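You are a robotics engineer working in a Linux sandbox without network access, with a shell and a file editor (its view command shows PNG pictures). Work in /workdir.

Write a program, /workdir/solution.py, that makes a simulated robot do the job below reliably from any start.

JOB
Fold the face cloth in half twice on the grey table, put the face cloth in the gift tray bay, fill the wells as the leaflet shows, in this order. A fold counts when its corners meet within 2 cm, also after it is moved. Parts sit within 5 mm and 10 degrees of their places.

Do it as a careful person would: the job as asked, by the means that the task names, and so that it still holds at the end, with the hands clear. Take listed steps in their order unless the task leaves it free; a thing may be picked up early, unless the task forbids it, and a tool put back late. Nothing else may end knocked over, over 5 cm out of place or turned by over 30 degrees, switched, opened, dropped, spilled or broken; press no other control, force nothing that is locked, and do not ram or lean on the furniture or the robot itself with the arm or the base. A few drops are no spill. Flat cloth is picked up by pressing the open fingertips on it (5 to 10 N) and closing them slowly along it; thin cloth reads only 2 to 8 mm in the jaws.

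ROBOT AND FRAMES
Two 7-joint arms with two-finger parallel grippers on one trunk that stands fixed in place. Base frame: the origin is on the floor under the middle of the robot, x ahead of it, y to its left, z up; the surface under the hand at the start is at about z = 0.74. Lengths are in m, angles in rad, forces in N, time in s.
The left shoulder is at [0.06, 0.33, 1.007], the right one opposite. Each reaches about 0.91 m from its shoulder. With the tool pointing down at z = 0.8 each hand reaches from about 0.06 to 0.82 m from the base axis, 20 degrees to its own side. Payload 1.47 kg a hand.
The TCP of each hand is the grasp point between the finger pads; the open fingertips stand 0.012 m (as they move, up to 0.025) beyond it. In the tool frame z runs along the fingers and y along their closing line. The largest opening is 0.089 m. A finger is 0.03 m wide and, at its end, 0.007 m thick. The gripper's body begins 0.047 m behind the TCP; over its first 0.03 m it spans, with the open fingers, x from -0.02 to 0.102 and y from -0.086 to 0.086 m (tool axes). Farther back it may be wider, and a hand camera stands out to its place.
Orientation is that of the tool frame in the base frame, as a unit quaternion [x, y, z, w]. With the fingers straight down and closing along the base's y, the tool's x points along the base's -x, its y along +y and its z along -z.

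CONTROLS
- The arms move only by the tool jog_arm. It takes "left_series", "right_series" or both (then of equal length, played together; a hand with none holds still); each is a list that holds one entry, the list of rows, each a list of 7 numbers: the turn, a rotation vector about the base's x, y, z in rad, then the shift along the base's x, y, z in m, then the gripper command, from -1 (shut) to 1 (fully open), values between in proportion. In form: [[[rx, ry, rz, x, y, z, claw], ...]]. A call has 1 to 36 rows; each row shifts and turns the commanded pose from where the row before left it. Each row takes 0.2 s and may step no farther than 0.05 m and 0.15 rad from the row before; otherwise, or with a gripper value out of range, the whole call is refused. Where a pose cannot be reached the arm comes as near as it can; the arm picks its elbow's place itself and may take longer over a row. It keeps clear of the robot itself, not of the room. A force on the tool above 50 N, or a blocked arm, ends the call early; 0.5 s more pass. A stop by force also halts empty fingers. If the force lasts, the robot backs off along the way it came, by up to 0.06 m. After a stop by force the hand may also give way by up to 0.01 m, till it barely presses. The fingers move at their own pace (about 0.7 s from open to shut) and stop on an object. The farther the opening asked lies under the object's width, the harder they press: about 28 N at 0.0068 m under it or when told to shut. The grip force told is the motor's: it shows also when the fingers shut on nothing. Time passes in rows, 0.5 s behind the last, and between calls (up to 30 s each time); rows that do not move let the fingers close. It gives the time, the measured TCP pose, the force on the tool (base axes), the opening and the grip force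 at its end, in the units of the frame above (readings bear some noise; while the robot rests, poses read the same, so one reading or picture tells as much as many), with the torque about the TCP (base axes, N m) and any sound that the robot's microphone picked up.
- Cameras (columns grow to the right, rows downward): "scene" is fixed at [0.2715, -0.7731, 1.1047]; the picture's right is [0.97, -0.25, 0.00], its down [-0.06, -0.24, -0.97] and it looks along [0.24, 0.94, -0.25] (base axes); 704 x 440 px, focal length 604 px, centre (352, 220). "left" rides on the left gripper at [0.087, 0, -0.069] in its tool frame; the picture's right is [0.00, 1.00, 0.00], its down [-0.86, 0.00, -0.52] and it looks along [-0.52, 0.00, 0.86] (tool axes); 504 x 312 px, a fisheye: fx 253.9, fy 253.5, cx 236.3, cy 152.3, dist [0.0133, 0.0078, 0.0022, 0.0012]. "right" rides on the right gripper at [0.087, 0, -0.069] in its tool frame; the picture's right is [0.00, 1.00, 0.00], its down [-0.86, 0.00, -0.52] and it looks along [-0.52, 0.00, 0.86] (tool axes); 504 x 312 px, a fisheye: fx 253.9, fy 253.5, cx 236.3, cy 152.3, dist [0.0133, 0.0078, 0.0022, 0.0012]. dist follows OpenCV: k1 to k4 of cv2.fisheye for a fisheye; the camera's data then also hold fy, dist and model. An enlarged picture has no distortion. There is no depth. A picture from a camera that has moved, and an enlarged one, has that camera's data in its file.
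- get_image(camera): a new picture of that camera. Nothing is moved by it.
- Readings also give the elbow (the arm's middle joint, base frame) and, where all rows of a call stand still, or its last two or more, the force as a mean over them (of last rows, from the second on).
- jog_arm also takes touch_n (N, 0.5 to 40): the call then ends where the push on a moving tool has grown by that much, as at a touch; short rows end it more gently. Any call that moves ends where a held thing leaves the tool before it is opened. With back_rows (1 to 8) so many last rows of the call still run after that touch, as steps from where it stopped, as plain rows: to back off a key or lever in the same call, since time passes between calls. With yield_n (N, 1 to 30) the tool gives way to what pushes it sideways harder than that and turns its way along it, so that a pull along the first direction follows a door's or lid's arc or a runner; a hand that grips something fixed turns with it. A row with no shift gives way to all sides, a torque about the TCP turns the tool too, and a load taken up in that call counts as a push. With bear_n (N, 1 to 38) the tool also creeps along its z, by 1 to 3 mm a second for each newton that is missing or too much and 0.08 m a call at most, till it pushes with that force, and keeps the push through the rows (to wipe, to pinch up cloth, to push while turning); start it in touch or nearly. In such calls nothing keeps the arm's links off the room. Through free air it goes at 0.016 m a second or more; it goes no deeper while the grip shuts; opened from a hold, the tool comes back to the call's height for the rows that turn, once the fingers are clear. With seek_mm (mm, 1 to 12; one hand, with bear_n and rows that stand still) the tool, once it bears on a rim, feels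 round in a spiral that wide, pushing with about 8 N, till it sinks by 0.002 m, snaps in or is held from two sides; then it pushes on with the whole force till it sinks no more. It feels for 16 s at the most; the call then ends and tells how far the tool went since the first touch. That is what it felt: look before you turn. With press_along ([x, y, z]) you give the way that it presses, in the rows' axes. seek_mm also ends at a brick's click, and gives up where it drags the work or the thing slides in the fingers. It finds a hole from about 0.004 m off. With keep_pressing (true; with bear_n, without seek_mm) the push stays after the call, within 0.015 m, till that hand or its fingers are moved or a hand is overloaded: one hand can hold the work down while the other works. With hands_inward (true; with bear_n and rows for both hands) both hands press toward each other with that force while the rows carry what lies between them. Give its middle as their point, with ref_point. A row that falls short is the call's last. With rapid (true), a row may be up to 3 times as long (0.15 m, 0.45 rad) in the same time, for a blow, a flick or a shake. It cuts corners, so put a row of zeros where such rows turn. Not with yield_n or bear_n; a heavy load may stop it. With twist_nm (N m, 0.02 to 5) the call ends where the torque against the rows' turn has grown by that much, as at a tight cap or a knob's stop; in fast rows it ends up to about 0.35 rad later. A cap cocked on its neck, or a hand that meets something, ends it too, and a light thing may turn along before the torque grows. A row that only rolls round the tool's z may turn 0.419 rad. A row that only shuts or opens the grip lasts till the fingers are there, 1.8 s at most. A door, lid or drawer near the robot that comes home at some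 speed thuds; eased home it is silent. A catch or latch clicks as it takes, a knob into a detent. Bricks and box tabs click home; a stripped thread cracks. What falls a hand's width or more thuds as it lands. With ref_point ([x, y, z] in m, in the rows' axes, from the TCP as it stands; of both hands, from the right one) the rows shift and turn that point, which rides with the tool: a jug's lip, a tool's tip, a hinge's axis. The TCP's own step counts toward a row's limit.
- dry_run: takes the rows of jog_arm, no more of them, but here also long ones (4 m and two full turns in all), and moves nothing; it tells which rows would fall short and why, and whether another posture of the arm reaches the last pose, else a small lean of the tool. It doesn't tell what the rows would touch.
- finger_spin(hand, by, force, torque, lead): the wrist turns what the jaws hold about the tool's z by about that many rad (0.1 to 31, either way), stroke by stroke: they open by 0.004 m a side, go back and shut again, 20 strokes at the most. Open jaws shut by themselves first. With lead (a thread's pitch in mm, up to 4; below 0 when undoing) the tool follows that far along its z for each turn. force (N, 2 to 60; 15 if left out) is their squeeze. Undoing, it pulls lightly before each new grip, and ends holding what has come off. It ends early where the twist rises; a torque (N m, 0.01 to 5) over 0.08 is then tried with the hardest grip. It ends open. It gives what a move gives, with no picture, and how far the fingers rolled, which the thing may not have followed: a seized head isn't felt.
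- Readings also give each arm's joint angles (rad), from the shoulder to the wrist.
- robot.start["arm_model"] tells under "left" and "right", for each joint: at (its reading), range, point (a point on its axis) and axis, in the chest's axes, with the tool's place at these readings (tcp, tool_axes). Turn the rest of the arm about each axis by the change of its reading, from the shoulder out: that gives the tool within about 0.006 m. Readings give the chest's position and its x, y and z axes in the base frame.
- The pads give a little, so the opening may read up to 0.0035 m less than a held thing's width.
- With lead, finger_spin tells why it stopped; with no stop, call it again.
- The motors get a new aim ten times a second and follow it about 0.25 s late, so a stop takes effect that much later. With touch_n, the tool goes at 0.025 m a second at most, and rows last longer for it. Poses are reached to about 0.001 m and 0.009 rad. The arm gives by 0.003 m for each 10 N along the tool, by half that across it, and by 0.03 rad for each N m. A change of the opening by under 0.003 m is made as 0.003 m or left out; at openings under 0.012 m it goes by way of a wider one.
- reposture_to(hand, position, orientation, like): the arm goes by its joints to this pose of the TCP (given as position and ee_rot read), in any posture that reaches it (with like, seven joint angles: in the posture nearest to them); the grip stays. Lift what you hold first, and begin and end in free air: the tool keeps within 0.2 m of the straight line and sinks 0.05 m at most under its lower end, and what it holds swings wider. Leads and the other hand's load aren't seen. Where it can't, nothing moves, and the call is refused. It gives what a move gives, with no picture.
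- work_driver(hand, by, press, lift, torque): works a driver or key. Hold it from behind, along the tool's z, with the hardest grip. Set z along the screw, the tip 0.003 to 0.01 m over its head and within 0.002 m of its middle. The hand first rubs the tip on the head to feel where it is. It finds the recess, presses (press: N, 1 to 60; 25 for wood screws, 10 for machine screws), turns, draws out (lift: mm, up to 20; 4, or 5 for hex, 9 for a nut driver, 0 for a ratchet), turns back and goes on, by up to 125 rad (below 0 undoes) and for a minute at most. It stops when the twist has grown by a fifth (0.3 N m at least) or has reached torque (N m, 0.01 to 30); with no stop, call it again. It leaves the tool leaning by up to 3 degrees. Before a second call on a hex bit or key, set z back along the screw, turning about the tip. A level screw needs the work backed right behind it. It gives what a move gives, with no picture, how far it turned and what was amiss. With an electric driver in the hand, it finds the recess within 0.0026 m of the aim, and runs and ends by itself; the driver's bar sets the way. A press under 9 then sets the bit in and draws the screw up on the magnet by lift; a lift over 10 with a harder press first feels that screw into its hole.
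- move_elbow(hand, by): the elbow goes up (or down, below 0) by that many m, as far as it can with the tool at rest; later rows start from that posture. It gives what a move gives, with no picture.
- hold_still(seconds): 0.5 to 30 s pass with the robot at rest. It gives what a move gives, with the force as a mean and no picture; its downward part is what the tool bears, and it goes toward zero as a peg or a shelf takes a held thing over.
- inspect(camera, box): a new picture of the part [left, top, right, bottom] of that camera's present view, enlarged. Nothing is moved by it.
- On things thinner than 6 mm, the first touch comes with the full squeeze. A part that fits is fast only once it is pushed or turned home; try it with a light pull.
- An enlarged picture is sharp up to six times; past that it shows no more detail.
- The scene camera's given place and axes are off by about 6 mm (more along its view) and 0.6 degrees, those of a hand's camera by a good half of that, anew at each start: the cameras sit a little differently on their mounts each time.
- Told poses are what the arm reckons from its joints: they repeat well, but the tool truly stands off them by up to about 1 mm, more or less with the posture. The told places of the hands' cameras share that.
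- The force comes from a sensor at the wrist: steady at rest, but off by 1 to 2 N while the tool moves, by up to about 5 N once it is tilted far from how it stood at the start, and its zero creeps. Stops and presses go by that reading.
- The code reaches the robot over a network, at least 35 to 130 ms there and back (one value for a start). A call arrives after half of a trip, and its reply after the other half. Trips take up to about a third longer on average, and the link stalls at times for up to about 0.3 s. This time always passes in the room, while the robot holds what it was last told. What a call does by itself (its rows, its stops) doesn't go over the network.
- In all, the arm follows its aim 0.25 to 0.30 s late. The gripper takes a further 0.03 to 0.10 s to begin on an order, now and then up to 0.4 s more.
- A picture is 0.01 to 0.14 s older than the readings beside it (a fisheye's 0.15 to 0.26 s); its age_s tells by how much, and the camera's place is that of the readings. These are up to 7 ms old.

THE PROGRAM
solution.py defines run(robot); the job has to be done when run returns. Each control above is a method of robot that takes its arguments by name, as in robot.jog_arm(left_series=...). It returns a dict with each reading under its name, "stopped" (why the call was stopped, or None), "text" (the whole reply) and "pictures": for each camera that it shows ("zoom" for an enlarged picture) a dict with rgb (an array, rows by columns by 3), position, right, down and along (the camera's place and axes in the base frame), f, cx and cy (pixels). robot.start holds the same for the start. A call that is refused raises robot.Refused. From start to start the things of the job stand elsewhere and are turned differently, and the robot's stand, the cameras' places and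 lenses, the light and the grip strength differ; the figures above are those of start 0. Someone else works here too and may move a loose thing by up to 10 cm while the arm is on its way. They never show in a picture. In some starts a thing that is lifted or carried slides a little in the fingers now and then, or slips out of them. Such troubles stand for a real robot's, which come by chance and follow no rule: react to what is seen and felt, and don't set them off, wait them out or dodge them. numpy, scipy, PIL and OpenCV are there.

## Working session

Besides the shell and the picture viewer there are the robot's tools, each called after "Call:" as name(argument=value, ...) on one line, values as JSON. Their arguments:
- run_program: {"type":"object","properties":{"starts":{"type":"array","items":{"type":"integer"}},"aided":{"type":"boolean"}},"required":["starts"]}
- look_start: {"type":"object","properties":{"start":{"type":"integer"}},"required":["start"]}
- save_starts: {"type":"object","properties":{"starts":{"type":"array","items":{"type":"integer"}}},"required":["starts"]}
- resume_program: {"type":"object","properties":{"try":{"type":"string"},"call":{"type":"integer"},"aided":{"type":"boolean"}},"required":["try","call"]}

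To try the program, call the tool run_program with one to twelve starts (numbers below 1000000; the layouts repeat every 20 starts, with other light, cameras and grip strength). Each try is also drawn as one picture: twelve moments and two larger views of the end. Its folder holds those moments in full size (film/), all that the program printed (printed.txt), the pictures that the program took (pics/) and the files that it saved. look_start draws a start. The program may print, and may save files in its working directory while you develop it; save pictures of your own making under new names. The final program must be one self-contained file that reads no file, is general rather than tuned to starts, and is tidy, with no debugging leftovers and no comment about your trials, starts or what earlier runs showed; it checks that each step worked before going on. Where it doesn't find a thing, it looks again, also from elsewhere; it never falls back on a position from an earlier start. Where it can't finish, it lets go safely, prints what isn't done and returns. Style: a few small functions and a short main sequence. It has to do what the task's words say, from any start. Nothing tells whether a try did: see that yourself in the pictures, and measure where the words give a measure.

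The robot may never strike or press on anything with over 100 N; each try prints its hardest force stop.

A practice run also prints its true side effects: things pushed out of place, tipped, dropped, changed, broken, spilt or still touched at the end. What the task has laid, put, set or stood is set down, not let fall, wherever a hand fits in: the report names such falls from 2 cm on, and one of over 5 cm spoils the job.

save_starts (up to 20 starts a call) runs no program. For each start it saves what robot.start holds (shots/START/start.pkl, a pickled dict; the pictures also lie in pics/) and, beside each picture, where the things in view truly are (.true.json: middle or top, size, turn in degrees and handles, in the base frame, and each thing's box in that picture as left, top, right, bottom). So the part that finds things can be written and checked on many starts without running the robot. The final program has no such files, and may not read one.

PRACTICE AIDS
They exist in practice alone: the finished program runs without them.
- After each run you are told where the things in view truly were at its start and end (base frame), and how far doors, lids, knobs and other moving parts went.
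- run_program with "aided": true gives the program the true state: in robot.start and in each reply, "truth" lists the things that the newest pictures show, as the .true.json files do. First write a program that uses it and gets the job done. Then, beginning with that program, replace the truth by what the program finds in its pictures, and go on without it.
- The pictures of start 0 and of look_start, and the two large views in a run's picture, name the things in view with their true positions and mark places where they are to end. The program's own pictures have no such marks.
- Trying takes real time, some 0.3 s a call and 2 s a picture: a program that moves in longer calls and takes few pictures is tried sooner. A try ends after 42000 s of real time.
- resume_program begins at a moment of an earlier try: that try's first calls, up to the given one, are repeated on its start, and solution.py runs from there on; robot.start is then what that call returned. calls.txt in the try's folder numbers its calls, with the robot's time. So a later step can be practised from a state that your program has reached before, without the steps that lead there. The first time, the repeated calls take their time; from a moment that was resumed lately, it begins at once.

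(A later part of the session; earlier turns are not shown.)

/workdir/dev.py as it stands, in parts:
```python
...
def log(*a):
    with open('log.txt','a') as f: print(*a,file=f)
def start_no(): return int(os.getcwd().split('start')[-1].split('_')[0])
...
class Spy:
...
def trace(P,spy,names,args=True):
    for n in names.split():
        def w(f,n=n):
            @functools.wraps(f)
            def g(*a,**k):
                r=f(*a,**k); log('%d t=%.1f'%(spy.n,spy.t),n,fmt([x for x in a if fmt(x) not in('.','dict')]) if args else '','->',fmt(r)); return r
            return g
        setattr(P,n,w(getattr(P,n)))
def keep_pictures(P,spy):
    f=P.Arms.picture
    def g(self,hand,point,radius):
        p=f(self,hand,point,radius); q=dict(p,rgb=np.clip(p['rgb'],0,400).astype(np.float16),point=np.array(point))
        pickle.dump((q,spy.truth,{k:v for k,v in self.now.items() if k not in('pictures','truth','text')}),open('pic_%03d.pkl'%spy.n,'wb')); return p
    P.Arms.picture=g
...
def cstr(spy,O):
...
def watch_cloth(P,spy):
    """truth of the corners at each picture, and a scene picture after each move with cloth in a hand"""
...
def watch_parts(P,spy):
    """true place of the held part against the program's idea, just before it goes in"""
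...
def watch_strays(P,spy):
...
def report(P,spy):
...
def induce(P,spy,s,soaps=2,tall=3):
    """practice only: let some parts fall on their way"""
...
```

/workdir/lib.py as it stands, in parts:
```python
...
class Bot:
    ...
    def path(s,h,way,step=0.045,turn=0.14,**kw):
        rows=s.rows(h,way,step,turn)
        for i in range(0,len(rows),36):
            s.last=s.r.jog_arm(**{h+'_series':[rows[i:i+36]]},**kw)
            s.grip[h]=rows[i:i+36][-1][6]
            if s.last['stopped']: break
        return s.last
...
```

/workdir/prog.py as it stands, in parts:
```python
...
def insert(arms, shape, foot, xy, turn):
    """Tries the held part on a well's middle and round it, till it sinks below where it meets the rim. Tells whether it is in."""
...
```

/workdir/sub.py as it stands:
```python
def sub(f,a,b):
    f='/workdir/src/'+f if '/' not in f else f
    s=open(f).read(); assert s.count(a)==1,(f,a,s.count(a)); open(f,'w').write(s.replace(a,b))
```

```bash
cd /workdir && cat > solution.py <<'E'
import sys; sys.path.insert(0,'/workdir')
import functools, traceback
import prog as P, dev
from dev import *
def run(robot):
    spy=Spy(robot); s=start_no(); spy.cap=950 if s%20==14 else 750
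    keep_pictures(P,spy); watch_cloth(P,spy); watch_strays(P,spy); watch_parts(P,spy)
    lc=P.look_at_cloth
    def look(scene,near,along):
        c=lc(scene,near,along); log('%d t=%.0f cloth folds %d rag %d L%d W%d a%d |'%(spy.n,spy.t,c.folds,c.ragged,c.length*1000,c.width*1000,c.along),cstr(spy,spy.O)); return c
    P.look_at_cloth=look
    cn=P.corner_near
    def corner_near(o,xy,w):
        c=cn(o,xy,w)
        if w>.03: log('   lower',spy.n,None if c is None else np.rint((c.at-xy)*1000+[15,0]),None if c is None else round(c.doubt,1),cstr(spy,spy.O))
        return c
    P.corner_near=corner_near
    trace(P,spy,'shake_out drag take_corners hang first_fold lay_flat second_fold smooth take_open_side make_room',args=False)
    if s in (168,): induce(P,spy,s,1,2)
    try: P.run(spy)
    except Cap: log('CAP')
    except Exception: log(traceback.format_exc())
    report(P,spy); log('cloth',cstr(spy,spy.O))
E
```

```text
(no output)
```

Call:
run_program(starts=[114,134,154,168,120,122,124,131,133,135,137,138], aided=true)

```text
start 114: the program ran to its end; ended at 742 s after 540 calls; force stops 0; side effects: none; picture: runs/029_start114/film.png
truly, at the start (base frame, m): face cloth middle [0.553, 0.189, 0.772], its own corners [[0.578, 0.255, 0.743], [0.504, 0.194, 0.743], [0.539, 0.093, 0.743], [0.658, 0.201, 0.747]], 25% lying open; grey table top [0.709, 0.161, 0.74], turned -90.0 degrees; gift tray bay top [0.626, -0.059, 0.744], turned -90.0 degrees; yellow guest soap middle [0.476, -0.069, 0.752], turned 111.0 degrees; orange guest soap middle [0.39, -0.091, 0.752], turned 90.0 degrees; red guest soap middle [0.445, 0.015, 0.752], turned -143.0 degrees; purple guest soap middle [0.483, -0.287, 0.752], turned 118.0 degrees; blue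 guest soap middle [0.391, -0.21, 0.752], turned -103.0 degrees; green guest soap middle [0.451, -0.157, 0.752], turned 92.0 degrees; bath oil vial middle [0.366, -0.035, 0.774], turned -174.0 degrees; bath oil vial middle [0.407, -0.265, 0.774], turned -51.0 degrees; lip balm stick middle [0.393, 0.009, 0.772], turned 87.0 degrees; lip balm stick middle [0.466, -0.233, 0.772], turned -18.0 degrees; gift tray middle [0.626, -0.137, 0.752], turned -90.0 degrees; yellow soap strip middle [0.599, -0.386, 0.747], turned -1.0 degrees; purple soap strip middle [0.599, -0.43, 0.747], turned 0.0 degrees
truly, at the end (base frame, m): face cloth middle [0.626, -0.067, 0.757], its own corners [[0.69, -0.008, 0.747], [0.696, -0.007, 0.766], [0.688, 0.01, 0.757], [0.685, -0.005, 0.751]], 27% lying open; grey table top [0.709, 0.161, 0.74], turned -90.0 degrees; gift tray bay top [0.626, -0.059, 0.744], turned -90.0 degrees; yellow guest soap middle [0.686, -0.181, 0.756], turned 92.0 degrees; orange guest soap middle [0.626, -0.181, 0.756], turned -5.0 degrees; red guest soap middle [0.565, -0.182, 0.756], turned -118.0 degrees; purple guest soap middle [0.686, -0.236, 0.756], turned 88.0 degrees; blue guest soap middle [0.626, -0.237, 0.756], turned -62.0 degrees; green guest soap middle [0.566, -0.236, 0.756], turned 93.0 degrees; bath oil vial middle [0.661, -0.285, 0.778], turned 177.0 degrees; bath oil vial middle [0.701, -0.285, 0.778], turned -38.0 degrees; lip balm stick middle [0.55, -0.287, 0.776], turned 87.0 degrees; lip balm stick middle [0.622, -0.286, 0.776], turned 140.0 degrees; lip balm stick middle [0.585, -0.286, 0.776], turned -7.0 degrees; gift tray middle [0.626, -0.137, 0.752], turned -90.0 degrees; yellow soap strip middle [0.599, -0.386, 0.747], turned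 -1.0 degrees

start 134: the program ran to its end; ended at 708 s after 515 calls; force stops 0; side effects: none; picture: runs/029_start134/film.png
truly, at the start (base frame, m): face cloth middle [0.553, 0.189, 0.772], its own corners [[0.578, 0.255, 0.743], [0.504, 0.194, 0.743], [0.539, 0.093, 0.743], [0.658, 0.201, 0.747]], 25% lying open; grey table top [0.709, 0.161, 0.74], turned -90.0 degrees; gift tray bay top [0.626, -0.059, 0.744], turned -90.0 degrees; yellow guest soap middle [0.476, -0.069, 0.752], turned 111.0 degrees; orange guest soap middle [0.39, -0.091, 0.752], turned 90.0 degrees; red guest soap middle [0.445, 0.015, 0.752], turned -143.0 degrees; purple guest soap middle [0.483, -0.287, 0.752], turned 118.0 degrees; blue guest soap middle [0.391, -0.21, 0.752], turned -103.0 degrees; green guest soap middle [0.451, -0.157, 0.752], turned 92.0 degrees; bath oil vial middle [0.366, -0.035, 0.774], turned -174.0 degrees; bath oil vial middle [0.407, -0.265, 0.774], turned -51.0 degrees; lip balm stick middle [0.393, 0.009, 0.772], turned 87.0 degrees; lip balm stick middle [0.466, -0.233, 0.772], turned -18.0 degrees; yellow soap strip middle [0.599, -0.386, 0.747], turned -1.0 degrees; purple soap strip middle [0.599, -0.43, 0.747], turned 0.0 degrees; green soap strip middle [0.599, -0.473, 0.747], turned 1.0 degrees
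truly, at the end (base frame, m): face cloth middle [0.625, -0.067, 0.757], its own corners [[0.69, -0.007, 0.747], [0.693, -0.003, 0.767], [0.686, 0.01, 0.758], [0.681, -0.001, 0.751]], 27% lying open; grey table top [0.709, 0.161, 0.74], turned -90.0 degrees; gift tray bay top [0.626, -0.059, 0.744], turned -90.0 degrees; yellow guest soap middle [0.687, -0.181, 0.756], turned 91.0 degrees; orange guest soap middle [0.626, -0.181, 0.756], turned 160.0 degrees; red guest soap middle [0.568, -0.181, 0.756], turned -152.0 degrees; purple guest soap middle [0.686, -0.236, 0.756], turned 88.0 degrees; blue guest soap middle [0.625, -0.236, 0.756], turned -63.0 degrees; green guest soap middle [0.567, -0.237, 0.756], turned 87.0 degrees; bath oil vial middle [0.661, -0.285, 0.778], turned 176.0 degrees; bath oil vial middle [0.701, -0.285, 0.778], turned -36.0 degrees; lip balm stick middle [0.551, -0.286, 0.776], turned 87.0 degrees; lip balm stick middle [0.621, -0.285, 0.776], turned 100.0 degrees; lip balm stick middle [0.587, -0.286, 0.776], turned -15.0 degrees; gift tray middle [0.626, -0.137, 0.752], turned -90.0 degrees; yellow soap strip middle [0.599, -0.386, 0.747], turned -1.0 degrees

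start 154: the program ran to its end; ended at 953 s after 683 calls; force stops 0; side effects: none; picture: runs/029_start154/film.png
truly, at the start (base frame, m): face cloth middle [0.553, 0.189, 0.772], its own corners [[0.578, 0.255, 0.743], [0.504, 0.194, 0.743], [0.539, 0.093, 0.743], [0.658, 0.201, 0.747]], 25% lying open; grey table top [0.709, 0.161, 0.74], turned -90.0 degrees; gift tray bay top [0.626, -0.059, 0.744], turned -90.0 degrees; yellow guest soap middle [0.476, -0.069, 0.752], turned 111.0 degrees; orange guest soap middle [0.39, -0.091, 0.752], turned 90.0 degrees; red guest soap middle [0.445, 0.015, 0.752], turned -143.0 degrees; purple guest soap middle [0.483, -0.287, 0.752], turned 118.0 degrees; blue guest soap middle [0.391, -0.21, 0.752], turned -103.0 degrees; green guest soap middle [0.451, -0.157, 0.752], turned 92.0 degrees; bath oil vial middle [0.366, -0.035, 0.774], turned -174.0 degrees; bath oil vial middle [0.407, -0.265, 0.774], turned -51.0 degrees; lip balm stick middle [0.393, 0.009, 0.772], turned 87.0 degrees; lip balm stick middle [0.466, -0.233, 0.772], turned -18.0 degrees; yellow soap strip middle [0.599, -0.386, 0.747], turned -1.0 degrees; gift tray middle [0.626, -0.137, 0.752], turned -90.0 degrees; purple soap strip middle [0.599, -0.43, 0.747], turned 0.0 degrees
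truly, at the end (base frame, m): face cloth middle [0.64, -0.063, 0.756], its own corners [[0.698, 0.008, 0.752], [0.693, 0.011, 0.764], [0.702, -0.001, 0.766], [0.703, 0.003, 0.747]], 27% lying open; grey table top [0.709, 0.161, 0.74], turned -90.0 degrees; gift tray bay top [0.638, -0.061, 0.744], turned -85.0 degrees; yellow guest soap middle [0.708, -0.177, 0.756], turned 97.0 degrees; orange guest soap middle [0.647, -0.183, 0.756], turned 162.0 degrees; red guest soap middle [0.588, -0.188, 0.756], turned -145.0 degrees; purple guest soap middle [0.712, -0.233, 0.756], turned 91.0 degrees; blue guest soap middle [0.652, -0.238, 0.756], turned -57.0 degrees; green guest soap middle [0.594, -0.242, 0.756], turned 93.0 degrees; bath oil vial middle [0.73, -0.28, 0.778], turned 175.0 degrees; bath oil vial middle [0.52, -0.28, 0.753], turned -63.0 degrees; lip balm stick middle [0.393, 0.009, 0.772], turned 87.0 degrees; lip balm stick middle [0.535, -0.224, 0.749], turned -168.0 degrees; lip balm stick middle [0.445, -0.126, 0.772], turned -20.0 degrees; gift tray middle [0.644, -0.138, 0.752], turned -85.0 degrees; yellow soap strip middle [0.599, -0.386, 0.747], turned -1.0 degrees

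start 168: the program ran to its end; ended at 686 s after 499 calls; force stops 0; side effects: none; picture: runs/029_start168/film.png
truly, at the start (base frame, m): face cloth middle [0.61, 0.234, 0.76], its own corners [[0.626, 0.307, 0.743], [0.554, 0.244, 0.743], [0.586, 0.093, 0.743], [0.712, 0.294, 0.744]], 36% lying open; grey table top [0.759, 0.211, 0.74], turned -90.0 degrees; gift tray bay top [0.676, -0.009, 0.744], turned -90.0 degrees; yellow guest soap middle [0.492, 0.019, 0.752], turned 163.0 degrees; orange guest soap middle [0.412, -0.001, 0.752], turned 79.0 degrees; red guest soap middle [0.521, 0.103, 0.752], turned 167.0 degrees; purple guest soap middle [0.441, -0.249, 0.752], turned -121.0 degrees; blue guest soap middle [0.433, -0.171, 0.752], turned -123.0 degrees; green guest soap middle [0.484, -0.107, 0.752], turned 81.0 degrees; bath oil vial middle [0.405, 0.172, 0.774], turned -11.0 degrees; bath oil vial middle [0.512, -0.037, 0.774], turned -44.0 degrees; lip balm stick middle [0.521, -0.229, 0.772], turned -156.0 degrees; lip balm stick middle [0.533, -0.104, 0.772], turned 28.0 degrees; lip balm stick middle [0.427, -0.096, 0.772], turned 53.0 degrees; gift tray middle [0.676, -0.087, 0.752], turned -90.0 degrees; yellow soap strip middle [0.649, -0.336, 0.747], turned -1.0 degrees
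truly, at the end (base frame, m): face cloth middle [0.676, -0.013, 0.756], its own corners [[0.732, 0.058, 0.747], [0.74, 0.045, 0.766], [0.739, 0.057, 0.762], [0.733, 0.061, 0.754]], 26% lying open; grey table top [0.759, 0.211, 0.74], turned -90.0 degrees; gift tray bay top [0.677, -0.009, 0.744], turned -90.0 degrees; yellow guest soap middle [0.738, -0.132, 0.756], turned 143.0 degrees; orange guest soap middle [0.678, -0.132, 0.756], turned -5.0 degrees; red guest soap middle [0.618, -0.133, 0.756], turned 176.0 degrees; purple guest soap middle [0.738, -0.187, 0.756], turned -120.0 degrees; blue guest soap middle [0.677, -0.187, 0.756], turned -93.0 degrees; green guest soap middle [0.619, -0.187, 0.756], turned 62.0 degrees; bath oil vial middle [0.712, -0.235, 0.778], turned -11.0 degrees; bath oil vial middle [0.751, -0.236, 0.778], turned -84.0 degrees; lip balm stick middle [0.675, -0.235, 0.776], turned -156.0 degrees; lip balm stick middle [0.637, -0.235, 0.776], turned 28.0 degrees; lip balm stick middle [0.603, -0.236, 0.776], turned 53.0 degrees; gift tray middle [0.677, -0.087, 0.752], turned -90.0 degrees; yellow soap strip middle [0.657, -0.339, 0.747], turned 1.0 degrees

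start 120: the program ran to its end; ended at 514 s after 343 calls; force stops 0; side effects: none; picture: runs/029_start120/film.png
truly, at the start (base frame, m): face cloth middle [0.56, 0.334, 0.76], its own corners [[0.576, 0.407, 0.743], [0.504, 0.344, 0.743], [0.536, 0.193, 0.743], [0.662, 0.394, 0.744]], 36% lying open; grey table top [0.709, 0.311, 0.74], turned -90.0 degrees; gift tray bay top [0.626, 0.091, 0.744], turned -90.0 degrees; yellow guest soap middle [0.447, 0.114, 0.752], turned 146.0 degrees; orange guest soap middle [0.39, 0.038, 0.752], turned 7.0 degrees; red guest soap middle [0.371, 0.165, 0.752], turned -144.0 degrees; purple guest soap middle [0.429, -0.128, 0.752], turned -21.0 degrees; blue guest soap middle [0.405, -0.046, 0.752], turned -168.0 degrees; green guest soap middle [0.49, -0.047, 0.752], turned 87.0 degrees; bath oil vial middle [0.432, 0.182, 0.774], turned 108.0 degrees; bath oil vial middle [0.367, -0.132, 0.774], turned -144.0 degrees; lip balm stick middle [0.492, 0.181, 0.772], turned 75.0 degrees; lip balm stick middle [0.473, 0.042, 0.772], turned -123.0 degrees; lip balm stick middle [0.347, -0.022, 0.772], turned 83.0 degrees; yellow soap strip middle [0.599, -0.236, 0.747], turned -1.0 degrees; purple soap strip middle [0.599, -0.28, 0.747], turned 0.0 degrees
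truly, at the end (base frame, m): face cloth middle [0.628, 0.081, 0.757], its own corners [[0.691, 0.134, 0.747], [0.685, 0.15, 0.764], [0.691, 0.156, 0.759], [0.69, 0.144, 0.754]], 26% lying open; grey table top [0.709, 0.311, 0.74], turned -90.0 degrees; gift tray bay top [0.626, 0.091, 0.744], turned -90.0 degrees; yellow guest soap middle [0.687, -0.031, 0.756], turned 91.0 degrees; orange guest soap middle [0.625, -0.032, 0.756], turned 60.0 degrees; red guest soap middle [0.566, -0.032, 0.756], turned -89.0 degrees; purple guest soap middle [0.686, -0.087, 0.756], turned -31.0 degrees; blue guest soap middle [0.625, -0.086, 0.756], turned -152.0 degrees; green guest soap middle [0.565, -0.087, 0.756], turned 92.0 degrees; bath oil vial middle [0.659, -0.134, 0.778], turned 107.0 degrees; bath oil vial middle [0.7, -0.135, 0.778], turned -145.0 degrees; lip balm stick middle [0.55, -0.135, 0.776], turned 75.0 degrees; lip balm stick middle [0.622, -0.136, 0.776], turned -122.0 degrees; lip balm stick middle [0.586, -0.135, 0.776], turned 83.0 degrees; gift tray middle [0.626, 0.014, 0.752], turned -90.0 degrees; yellow soap strip middle [0.599, -0.236, 0.747], turned -1.0 degrees

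start 122: the program ran to its end; ended at 457 s after 294 calls; force stops 0; side effects: none; picture: runs/029_start122/film.png
truly, at the start (base frame, m): face cloth middle [0.61, 0.284, 0.76], its own corners [[0.626, 0.357, 0.743], [0.554, 0.294, 0.743], [0.586, 0.143, 0.743], [0.712, 0.344, 0.744]], 36% lying open; grey table top [0.759, 0.261, 0.74], turned -90.0 degrees; gift tray bay top [0.676, 0.041, 0.744], turned -90.0 degrees; yellow guest soap middle [0.409, 0.197, 0.752], turned 153.0 degrees; orange guest soap middle [0.458, 0.011, 0.752], turned 97.0 degrees; red guest soap middle [0.521, 0.134, 0.752], turned 71.0 degrees; purple guest soap middle [0.533, -0.155, 0.752], turned 90.0 degrees; blue guest soap middle [0.467, -0.161, 0.752], turned 133.0 degrees; green guest soap middle [0.528, -0.061, 0.752], turned -51.0 degrees; bath oil vial middle [0.436, 0.096, 0.774], turned -52.0 degrees; bath oil vial middle [0.423, -0.103, 0.774], turned 77.0 degrees; lip balm stick middle [0.435, -0.046, 0.772], turned 33.0 degrees; lip balm stick middle [0.508, -0.003, 0.772], turned -85.0 degrees; lip balm stick middle [0.47, -0.1, 0.772], turned 134.0 degrees; yellow soap strip middle [0.649, -0.286, 0.747], turned -1.0 degrees; purple soap strip middle [0.649, -0.329, 0.747], turned 0.0 degrees
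truly, at the end (base frame, m): face cloth middle [0.676, 0.035, 0.757], its own corners [[0.741, 0.092, 0.747], [0.74, 0.096, 0.768], [0.742, 0.106, 0.763], [0.74, 0.102, 0.756]], 26% lying open; grey table top [0.759, 0.261, 0.74], turned -90.0 degrees; gift tray bay top [0.676, 0.041, 0.744], turned -90.0 degrees; yellow guest soap middle [0.734, -0.081, 0.756], turned 153.0 degrees; orange guest soap middle [0.676, -0.081, 0.756], turned 81.0 degrees; red guest soap middle [0.617, -0.082, 0.756], turned 62.0 degrees; purple guest soap middle [0.735, -0.136, 0.756], turned 90.0 degrees; blue guest soap middle [0.674, -0.136, 0.756], turned 172.0 degrees; green guest soap middle [0.616, -0.138, 0.756], turned -31.0 degrees; bath oil vial middle [0.709, -0.185, 0.778], turned -51.0 degrees; bath oil vial middle [0.75, -0.186, 0.778], turned 77.0 degrees; lip balm stick middle [0.6, -0.185, 0.776], turned 33.0 degrees; lip balm stick middle [0.636, -0.187, 0.776], turned -85.0 degrees; lip balm stick middle [0.672, -0.186, 0.776], turned 134.0 degrees; gift tray middle [0.676, -0.037, 0.752], turned -90.0 degrees; yellow soap strip middle [0.649, -0.286, 0.747], turned -1.0 degrees

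start 124: the program ran to its end; ended at 469 s after 300 calls; force stops 0; side effects: none; picture: runs/029_start124/film.png
truly, at the start (base frame, m): face cloth middle [0.51, 0.184, 0.76], its own corners [[0.526, 0.257, 0.743], [0.454, 0.194, 0.743], [0.486, 0.043, 0.743], [0.612, 0.244, 0.744]], 36% lying open; grey table top [0.659, 0.161, 0.74], turned -90.0 degrees; gift tray bay top [0.576, -0.059, 0.744], turned -90.0 degrees; yellow guest soap middle [0.304, 0.12, 0.752], turned 173.0 degrees; orange guest soap middle [0.34, -0.091, 0.752], turned 80.0 degrees; red guest soap middle [0.394, -0.003, 0.752], turned 126.0 degrees; purple guest soap middle [0.425, -0.269, 0.752], turned 109.0 degrees; blue guest soap middle [0.35, -0.251, 0.752], turned -59.0 degrees; green guest soap middle [0.406, -0.13, 0.752], turned -99.0 degrees; bath oil vial middle [0.4, -0.071, 0.774], turned -99.0 degrees; bath oil vial middle [0.326, -0.311, 0.774], turned 28.0 degrees; lip balm stick middle [0.397, -0.183, 0.772], turned 25.0 degrees; lip balm stick middle [0.355, -0.148, 0.772], turned -122.0 degrees; lip balm stick middle [0.45, -0.201, 0.772], turned -94.0 degrees; yellow soap strip middle [0.549, -0.386, 0.747], turned -1.0 degrees; purple soap strip middle [0.549, -0.43, 0.747], turned 0.0 degrees
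truly, at the end (base frame, m): face cloth middle [0.573, -0.065, 0.757], its own corners [[0.63, 0.0, 0.747], [0.643, -0.006, 0.768], [0.641, 0.008, 0.762], [0.635, 0.001, 0.755]], 27% lying open; grey table top [0.659, 0.161, 0.74], turned -90.0 degrees; gift tray bay top [0.577, -0.059, 0.744], turned -90.0 degrees; yellow guest soap middle [0.638, -0.181, 0.756], turned 177.0 degrees; orange guest soap middle [0.579, -0.181, 0.756], turned 25.0 degrees; red guest soap middle [0.517, -0.181, 0.756], turned -178.0 degrees; purple guest soap middle [0.637, -0.236, 0.756], turned 90.0 degrees; blue guest soap middle [0.577, -0.236, 0.756], turned -89.0 degrees; green guest soap middle [0.517, -0.237, 0.756], turned -150.0 degrees; bath oil vial middle [0.613, -0.285, 0.778], turned -100.0 degrees; bath oil vial middle [0.652, -0.284, 0.778], turned 28.0 degrees; lip balm stick middle [0.539, -0.285, 0.776], turned 25.0 degrees; lip balm stick middle [0.502, -0.286, 0.776], turned -121.0 degrees; lip balm stick middle [0.574, -0.285, 0.776], turned -94.0 degrees; gift tray middle [0.577, -0.137, 0.752], turned -90.0 degrees; yellow soap strip middle [0.549, -0.386, 0.747], turned -1.0 degrees

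start 131: the program ran to its end; ended at 449 s after 300 calls; force stops 0; side effects: none; picture: runs/029_start131/film.png
truly, at the start (base frame, m): face cloth middle [0.56, 0.234, 0.76], its own corners [[0.576, 0.307, 0.743], [0.504, 0.244, 0.743], [0.536, 0.093, 0.743], [0.662, 0.294, 0.744]], 36% lying open; grey table top [0.709, 0.211, 0.74], turned -90.0 degrees; gift tray bay top [0.626, -0.009, 0.744], turned -90.0 degrees; yellow guest soap middle [0.476, -0.032, 0.752], turned 1.0 degrees; orange guest soap middle [0.385, 0.022, 0.752], turned 155.0 degrees; red guest soap middle [0.362, 0.19, 0.752], turned -159.0 degrees; purple guest soap middle [0.472, 0.07, 0.752], turned 50.0 degrees; blue guest soap middle [0.411, -0.241, 0.752], turned -146.0 degrees; green guest soap middle [0.41, -0.069, 0.752], turned -4.0 degrees; bath oil vial middle [0.474, -0.231, 0.774], turned -50.0 degrees; bath oil vial middle [0.38, -0.131, 0.774], turned 3.0 degrees; lip balm stick middle [0.484, -0.185, 0.772], turned 3.0 degrees; lip balm stick middle [0.369, -0.178, 0.772], turned 106.0 degrees; lip balm stick middle [0.411, -0.175, 0.772], turned 35.0 degrees; yellow soap strip middle [0.599, -0.336, 0.747], turned -1.0 degrees; purple soap strip middle [0.599, -0.38, 0.747], turned 0.0 degrees
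truly, at the end (base frame, m): face cloth middle [0.625, -0.013, 0.757], its own corners [[0.688, 0.05, 0.748], [0.689, 0.047, 0.767], [0.691, 0.059, 0.762], [0.684, 0.058, 0.754]], 27% lying open; grey table top [0.709, 0.211, 0.74], turned -90.0 degrees; gift tray bay top [0.626, -0.009, 0.744], turned -90.0 degrees; yellow guest soap middle [0.688, -0.131, 0.756], turned 1.0 degrees; orange guest soap middle [0.627, -0.132, 0.756], turned 150.0 degrees; red guest soap middle [0.567, -0.13, 0.756], turned -148.0 degrees; purple guest soap middle [0.687, -0.186, 0.756], turned 60.0 degrees; blue guest soap middle [0.628, -0.186, 0.756], turned 179.0 degrees; green guest soap middle [0.568, -0.186, 0.756], turned -30.0 degrees; bath oil vial middle [0.701, -0.235, 0.778], turned -85.0 degrees; bath oil vial middle [0.66, -0.235, 0.778], turned -36.0 degrees; lip balm stick middle [0.622, -0.236, 0.776], turned 3.0 degrees; lip balm stick middle [0.55, -0.236, 0.776], turned 107.0 degrees; lip balm stick middle [0.587, -0.235, 0.776], turned 35.0 degrees; gift tray middle [0.626, -0.086, 0.752], turned -90.0 degrees; yellow soap strip middle [0.599, -0.336, 0.747], turned -1.0 degrees

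start 133: the program ran to its end; ended at 440 s after 297 calls; force stops 0; side effects: none; picture: runs/029_start133/film.png
truly, at the start (base frame, m): face cloth middle [0.56, 0.284, 0.76], its own corners [[0.576, 0.357, 0.743], [0.504, 0.294, 0.743], [0.536, 0.143, 0.743], [0.662, 0.344, 0.744]], 36% lying open; grey table top [0.709, 0.261, 0.74], turned -90.0 degrees; gift tray bay top [0.626, 0.041, 0.744], turned -90.0 degrees; yellow guest soap middle [0.483, 0.075, 0.752], turned 84.0 degrees; orange guest soap middle [0.363, 0.208, 0.752], turned -110.0 degrees; red guest soap middle [0.48, 0.154, 0.752], turned -177.0 degrees; purple guest soap middle [0.471, -0.188, 0.752], turned 85.0 degrees; blue guest soap middle [0.372, -0.054, 0.752], turned 46.0 degrees; green guest soap middle [0.439, -0.129, 0.752], turned -6.0 degrees; bath oil vial middle [0.416, 0.051, 0.774], turned 6.0 degrees; bath oil vial middle [0.491, -0.106, 0.774], turned -74.0 degrees; lip balm stick middle [0.498, -0.02, 0.772], turned -96.0 degrees; lip balm stick middle [0.365, 0.124, 0.772], turned -110.0 degrees; lip balm stick middle [0.383, -0.128, 0.772], turned -68.0 degrees; yellow soap strip middle [0.599, -0.286, 0.747], turned -1.0 degrees; purple soap strip middle [0.599, -0.33, 0.747], turned 0.0 degrees
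truly, at the end (base frame, m): face cloth middle [0.63, 0.035, 0.756], its own corners [[0.693, 0.099, 0.747], [0.69, 0.094, 0.767], [0.691, 0.107, 0.763], [0.693, 0.103, 0.757]], 27% lying open; grey table top [0.709, 0.261, 0.74], turned -90.0 degrees; gift tray bay top [0.626, 0.041, 0.744], turned -90.0 degrees; yellow guest soap middle [0.688, -0.082, 0.756], turned 89.0 degrees; orange guest soap middle [0.628, -0.082, 0.756], turned -120.0 degrees; red guest soap middle [0.567, -0.082, 0.756], turned -178.0 degrees; purple guest soap middle [0.688, -0.137, 0.756], turned 90.0 degrees; blue guest soap middle [0.627, -0.136, 0.756], turned 91.0 degrees; green guest soap middle [0.566, -0.137, 0.756], turned 8.0 degrees; bath oil vial middle [0.66, -0.185, 0.778], turned 7.0 degrees; bath oil vial middle [0.701, -0.186, 0.778], turned -75.0 degrees; lip balm stick middle [0.622, -0.186, 0.776], turned -96.0 degrees; lip balm stick middle [0.551, -0.187, 0.776], turned -110.0 degrees; lip balm stick middle [0.588, -0.186, 0.776], turned -69.0 degrees; gift tray middle [0.627, -0.037, 0.752], turned -90.0 degrees; yellow soap strip middle [0.599, -0.286, 0.747], turned -1.0 degrees

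start 135: the program ran to its end; ended at 417 s after 284 calls; force stops 0; side effects: none; picture: runs/029_start135/film.png
truly, at the start (base frame, m): face cloth middle [0.56, 0.284, 0.76], its own corners [[0.576, 0.357, 0.743], [0.504, 0.294, 0.743], [0.536, 0.142, 0.743], [0.662, 0.344, 0.744]], 36% lying open; grey table top [0.709, 0.261, 0.74], turned -90.0 degrees; gift tray bay top [0.626, 0.04, 0.744], turned -90.0 degrees; yellow guest soap middle [0.436, 0.113, 0.752], turned -92.0 degrees; orange guest soap middle [0.381, 0.008, 0.752], turned 97.0 degrees; red guest soap middle [0.373, 0.128, 0.752], turned -113.0 degrees; purple guest soap middle [0.439, -0.138, 0.752], turned -89.0 degrees; blue guest soap middle [0.476, -0.201, 0.752], turned -173.0 degrees; green guest soap middle [0.418, -0.078, 0.752], turned 107.0 degrees; bath oil vial middle [0.416, 0.06, 0.774], turned -106.0 degrees; bath oil vial middle [0.368, -0.14, 0.774], turned -1.0 degrees; lip balm stick middle [0.487, 0.057, 0.772], turned 60.0 degrees; lip balm stick middle [0.363, -0.044, 0.772], turned 47.0 degrees; lip balm stick middle [0.455, 0.016, 0.772], turned 103.0 degrees; gift tray middle [0.626, -0.037, 0.752], turned -90.0 degrees; yellow soap strip middle [0.599, -0.286, 0.747], turned -1.0 degrees
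truly, at the end (base frame, m): face cloth middle [0.628, 0.031, 0.757], its own corners [[0.692, 0.086, 0.747], [0.691, 0.093, 0.766], [0.694, 0.103, 0.761], [0.694, 0.091, 0.755]], 26% lying open; grey table top [0.709, 0.261, 0.74], turned -90.0 degrees; gift tray bay top [0.627, 0.04, 0.744], turned -90.0 degrees; yellow guest soap middle [0.689, -0.082, 0.756], turned -117.0 degrees; orange guest soap middle [0.629, -0.081, 0.756], turned 62.0 degrees; red guest soap middle [0.569, -0.083, 0.756], turned -88.0 degrees; purple guest soap middle [0.688, -0.137, 0.756], turned -89.0 degrees; blue guest soap middle [0.629, -0.136, 0.756], turned -178.0 degrees; green guest soap middle [0.568, -0.138, 0.756], turned 176.0 degrees; bath oil vial middle [0.663, -0.186, 0.778], turned -107.0 degrees; bath oil vial middle [0.702, -0.187, 0.778], turned -2.0 degrees; lip balm stick middle [0.589, -0.186, 0.776], turned 59.0 degrees; lip balm stick middle [0.553, -0.186, 0.776], turned 47.0 degrees; lip balm stick middle [0.625, -0.187, 0.776], turned 93.0 degrees; gift tray middle [0.628, -0.037, 0.752], turned -90.0 degrees; yellow soap strip middle [0.599, -0.286, 0.747], turned -1.0 degrees

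start 137: the program ran to its end; ended at 489 s after 336 calls; force stops 0; side effects: none; picture: runs/029_start137/film.png
truly, at the start (base frame, m): face cloth middle [0.56, 0.284, 0.76], its own corners [[0.576, 0.357, 0.743], [0.504, 0.294, 0.743], [0.536, 0.143, 0.743], [0.662, 0.344, 0.744]], 36% lying open; grey table top [0.709, 0.261, 0.74], turned -90.0 degrees; gift tray bay top [0.626, 0.041, 0.744], turned -90.0 degrees; yellow guest soap middle [0.457, 0.049, 0.752], turned -14.0 degrees; orange guest soap middle [0.399, -0.017, 0.752], turned 73.0 degrees; red guest soap middle [0.456, 0.125, 0.752], turned -89.0 degrees; purple guest soap middle [0.479, -0.157, 0.752], turned 81.0 degrees; blue guest soap middle [0.414, -0.154, 0.752], turned -7.0 degrees; green guest soap middle [0.462, -0.073, 0.752], turned 99.0 degrees; bath oil vial middle [0.359, 0.206, 0.774], turned 57.0 degrees; bath oil vial middle [0.461, -0.006, 0.774], turned -83.0 degrees; lip balm stick middle [0.347, 0.019, 0.772], turned -81.0 degrees; lip balm stick middle [0.387, -0.072, 0.772], turned -65.0 degrees; lip balm stick middle [0.401, 0.093, 0.772], turned 159.0 degrees; yellow soap strip middle [0.599, -0.286, 0.747], turned -1.0 degrees; purple soap strip middle [0.599, -0.33, 0.747], turned 0.0 degrees
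truly, at the end (base frame, m): face cloth middle [0.624, 0.035, 0.757], its own corners [[0.675, 0.104, 0.747], [0.69, 0.096, 0.766], [0.691, 0.108, 0.761], [0.681, 0.105, 0.754]], 27% lying open; grey table top [0.709, 0.261, 0.74], turned -90.0 degrees; gift tray bay top [0.625, 0.041, 0.744], turned -90.0 degrees; yellow guest soap middle [0.685, -0.081, 0.756], turned 30.0 degrees; orange guest soap middle [0.624, -0.082, 0.756], turned 118.0 degrees; red guest soap middle [0.565, -0.082, 0.756], turned -89.0 degrees; purple guest soap middle [0.686, -0.137, 0.756], turned 91.0 degrees; blue guest soap middle [0.625, -0.138, 0.756], turned 28.0 degrees; green guest soap middle [0.567, -0.137, 0.756], turned 60.0 degrees; bath oil vial middle [0.66, -0.185, 0.778], turned 57.0 degrees; bath oil vial middle [0.7, -0.186, 0.778], turned -83.0 degrees; lip balm stick middle [0.586, -0.185, 0.776], turned -80.0 degrees; lip balm stick middle [0.62, -0.186, 0.776], turned -65.0 degrees; lip balm stick middle [0.549, -0.186, 0.776], turned 159.0 degrees; gift tray middle [0.625, -0.037, 0.752], turned -90.0 degrees; yellow soap strip middle [0.599, -0.286, 0.747], turned -1.0 degrees

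start 138: the program ran to its end; ended at 448 s after 295 calls; force stops 0; side effects: none; picture: runs/029_start138/film.png
truly, at the start (base frame, m): face cloth middle [0.56, 0.334, 0.76], its own corners [[0.576, 0.407, 0.743], [0.504, 0.344, 0.743], [0.536, 0.193, 0.743], [0.662, 0.394, 0.744]], 36% lying open; grey table top [0.709, 0.311, 0.74], turned -90.0 degrees; gift tray bay top [0.626, 0.091, 0.744], turned -90.0 degrees; yellow guest soap middle [0.472, 0.128, 0.752], turned -129.0 degrees; orange guest soap middle [0.379, 0.057, 0.752], turned -59.0 degrees; red guest soap middle [0.378, 0.182, 0.752], turned 89.0 degrees; purple guest soap middle [0.451, -0.14, 0.752], turned -117.0 degrees; blue guest soap middle [0.434, -0.07, 0.752], turned -180.0 degrees; green guest soap middle [0.447, -0.007, 0.752], turned -47.0 degrees; bath oil vial middle [0.405, 0.122, 0.774], turned -147.0 degrees; bath oil vial middle [0.375, -0.002, 0.774], turned 105.0 degrees; lip balm stick middle [0.359, -0.089, 0.772], turned -5.0 degrees; lip balm stick middle [0.468, 0.18, 0.772], turned 84.0 degrees; lip balm stick middle [0.381, -0.044, 0.772], turned 85.0 degrees; yellow soap strip middle [0.599, -0.236, 0.747], turned -1.0 degrees; teal t-shirt middle [0.762, 0.54, 0.775], its own corners (two of the hem, then the upper outer ends) [[0.681, 0.546, 0.742], [0.758, 0.561, 0.742], [0.778, 0.443, 0.741], [0.702, 0.614, 0.743]], the middle of its top edge [0.841, 0.485, 0.741], 17% lying open
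truly, at the end (base frame, m): face cloth middle [0.622, 0.075, 0.76], its own corners [[0.704, 0.08, 0.747], [0.684, 0.139, 0.758], [0.694, 0.144, 0.75], [0.667, 0.154, 0.747]], 26% lying open; grey table top [0.709, 0.311, 0.74], turned -90.0 degrees; gift tray bay top [0.627, 0.091, 0.744], turned -90.0 degrees; yellow guest soap middle [0.687, -0.032, 0.756], turned -150.0 degrees; orange guest soap middle [0.628, -0.031, 0.756], turned -117.0 degrees; red guest soap middle [0.567, -0.032, 0.756], turned 119.0 degrees; purple guest soap middle [0.687, -0.086, 0.756], turned -117.0 degrees; blue guest soap middle [0.626, -0.087, 0.756], turned -150.0 degrees; green guest soap middle [0.566, -0.087, 0.756], turned -93.0 degrees; bath oil vial middle [0.66, -0.136, 0.778], turned -148.0 degrees; bath oil vial middle [0.7, -0.136, 0.778], turned 165.0 degrees; lip balm stick middle [0.587, -0.135, 0.776], turned -5.0 degrees; lip balm stick middle [0.55, -0.135, 0.776], turned 84.0 degrees; lip balm stick middle [0.622, -0.135, 0.776], turned 105.0 degrees; gift tray middle [0.627, 0.013, 0.752], turned -90.0 degrees; yellow soap strip middle [0.599, -0.236, 0.747], turned -1.0 degrees
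```

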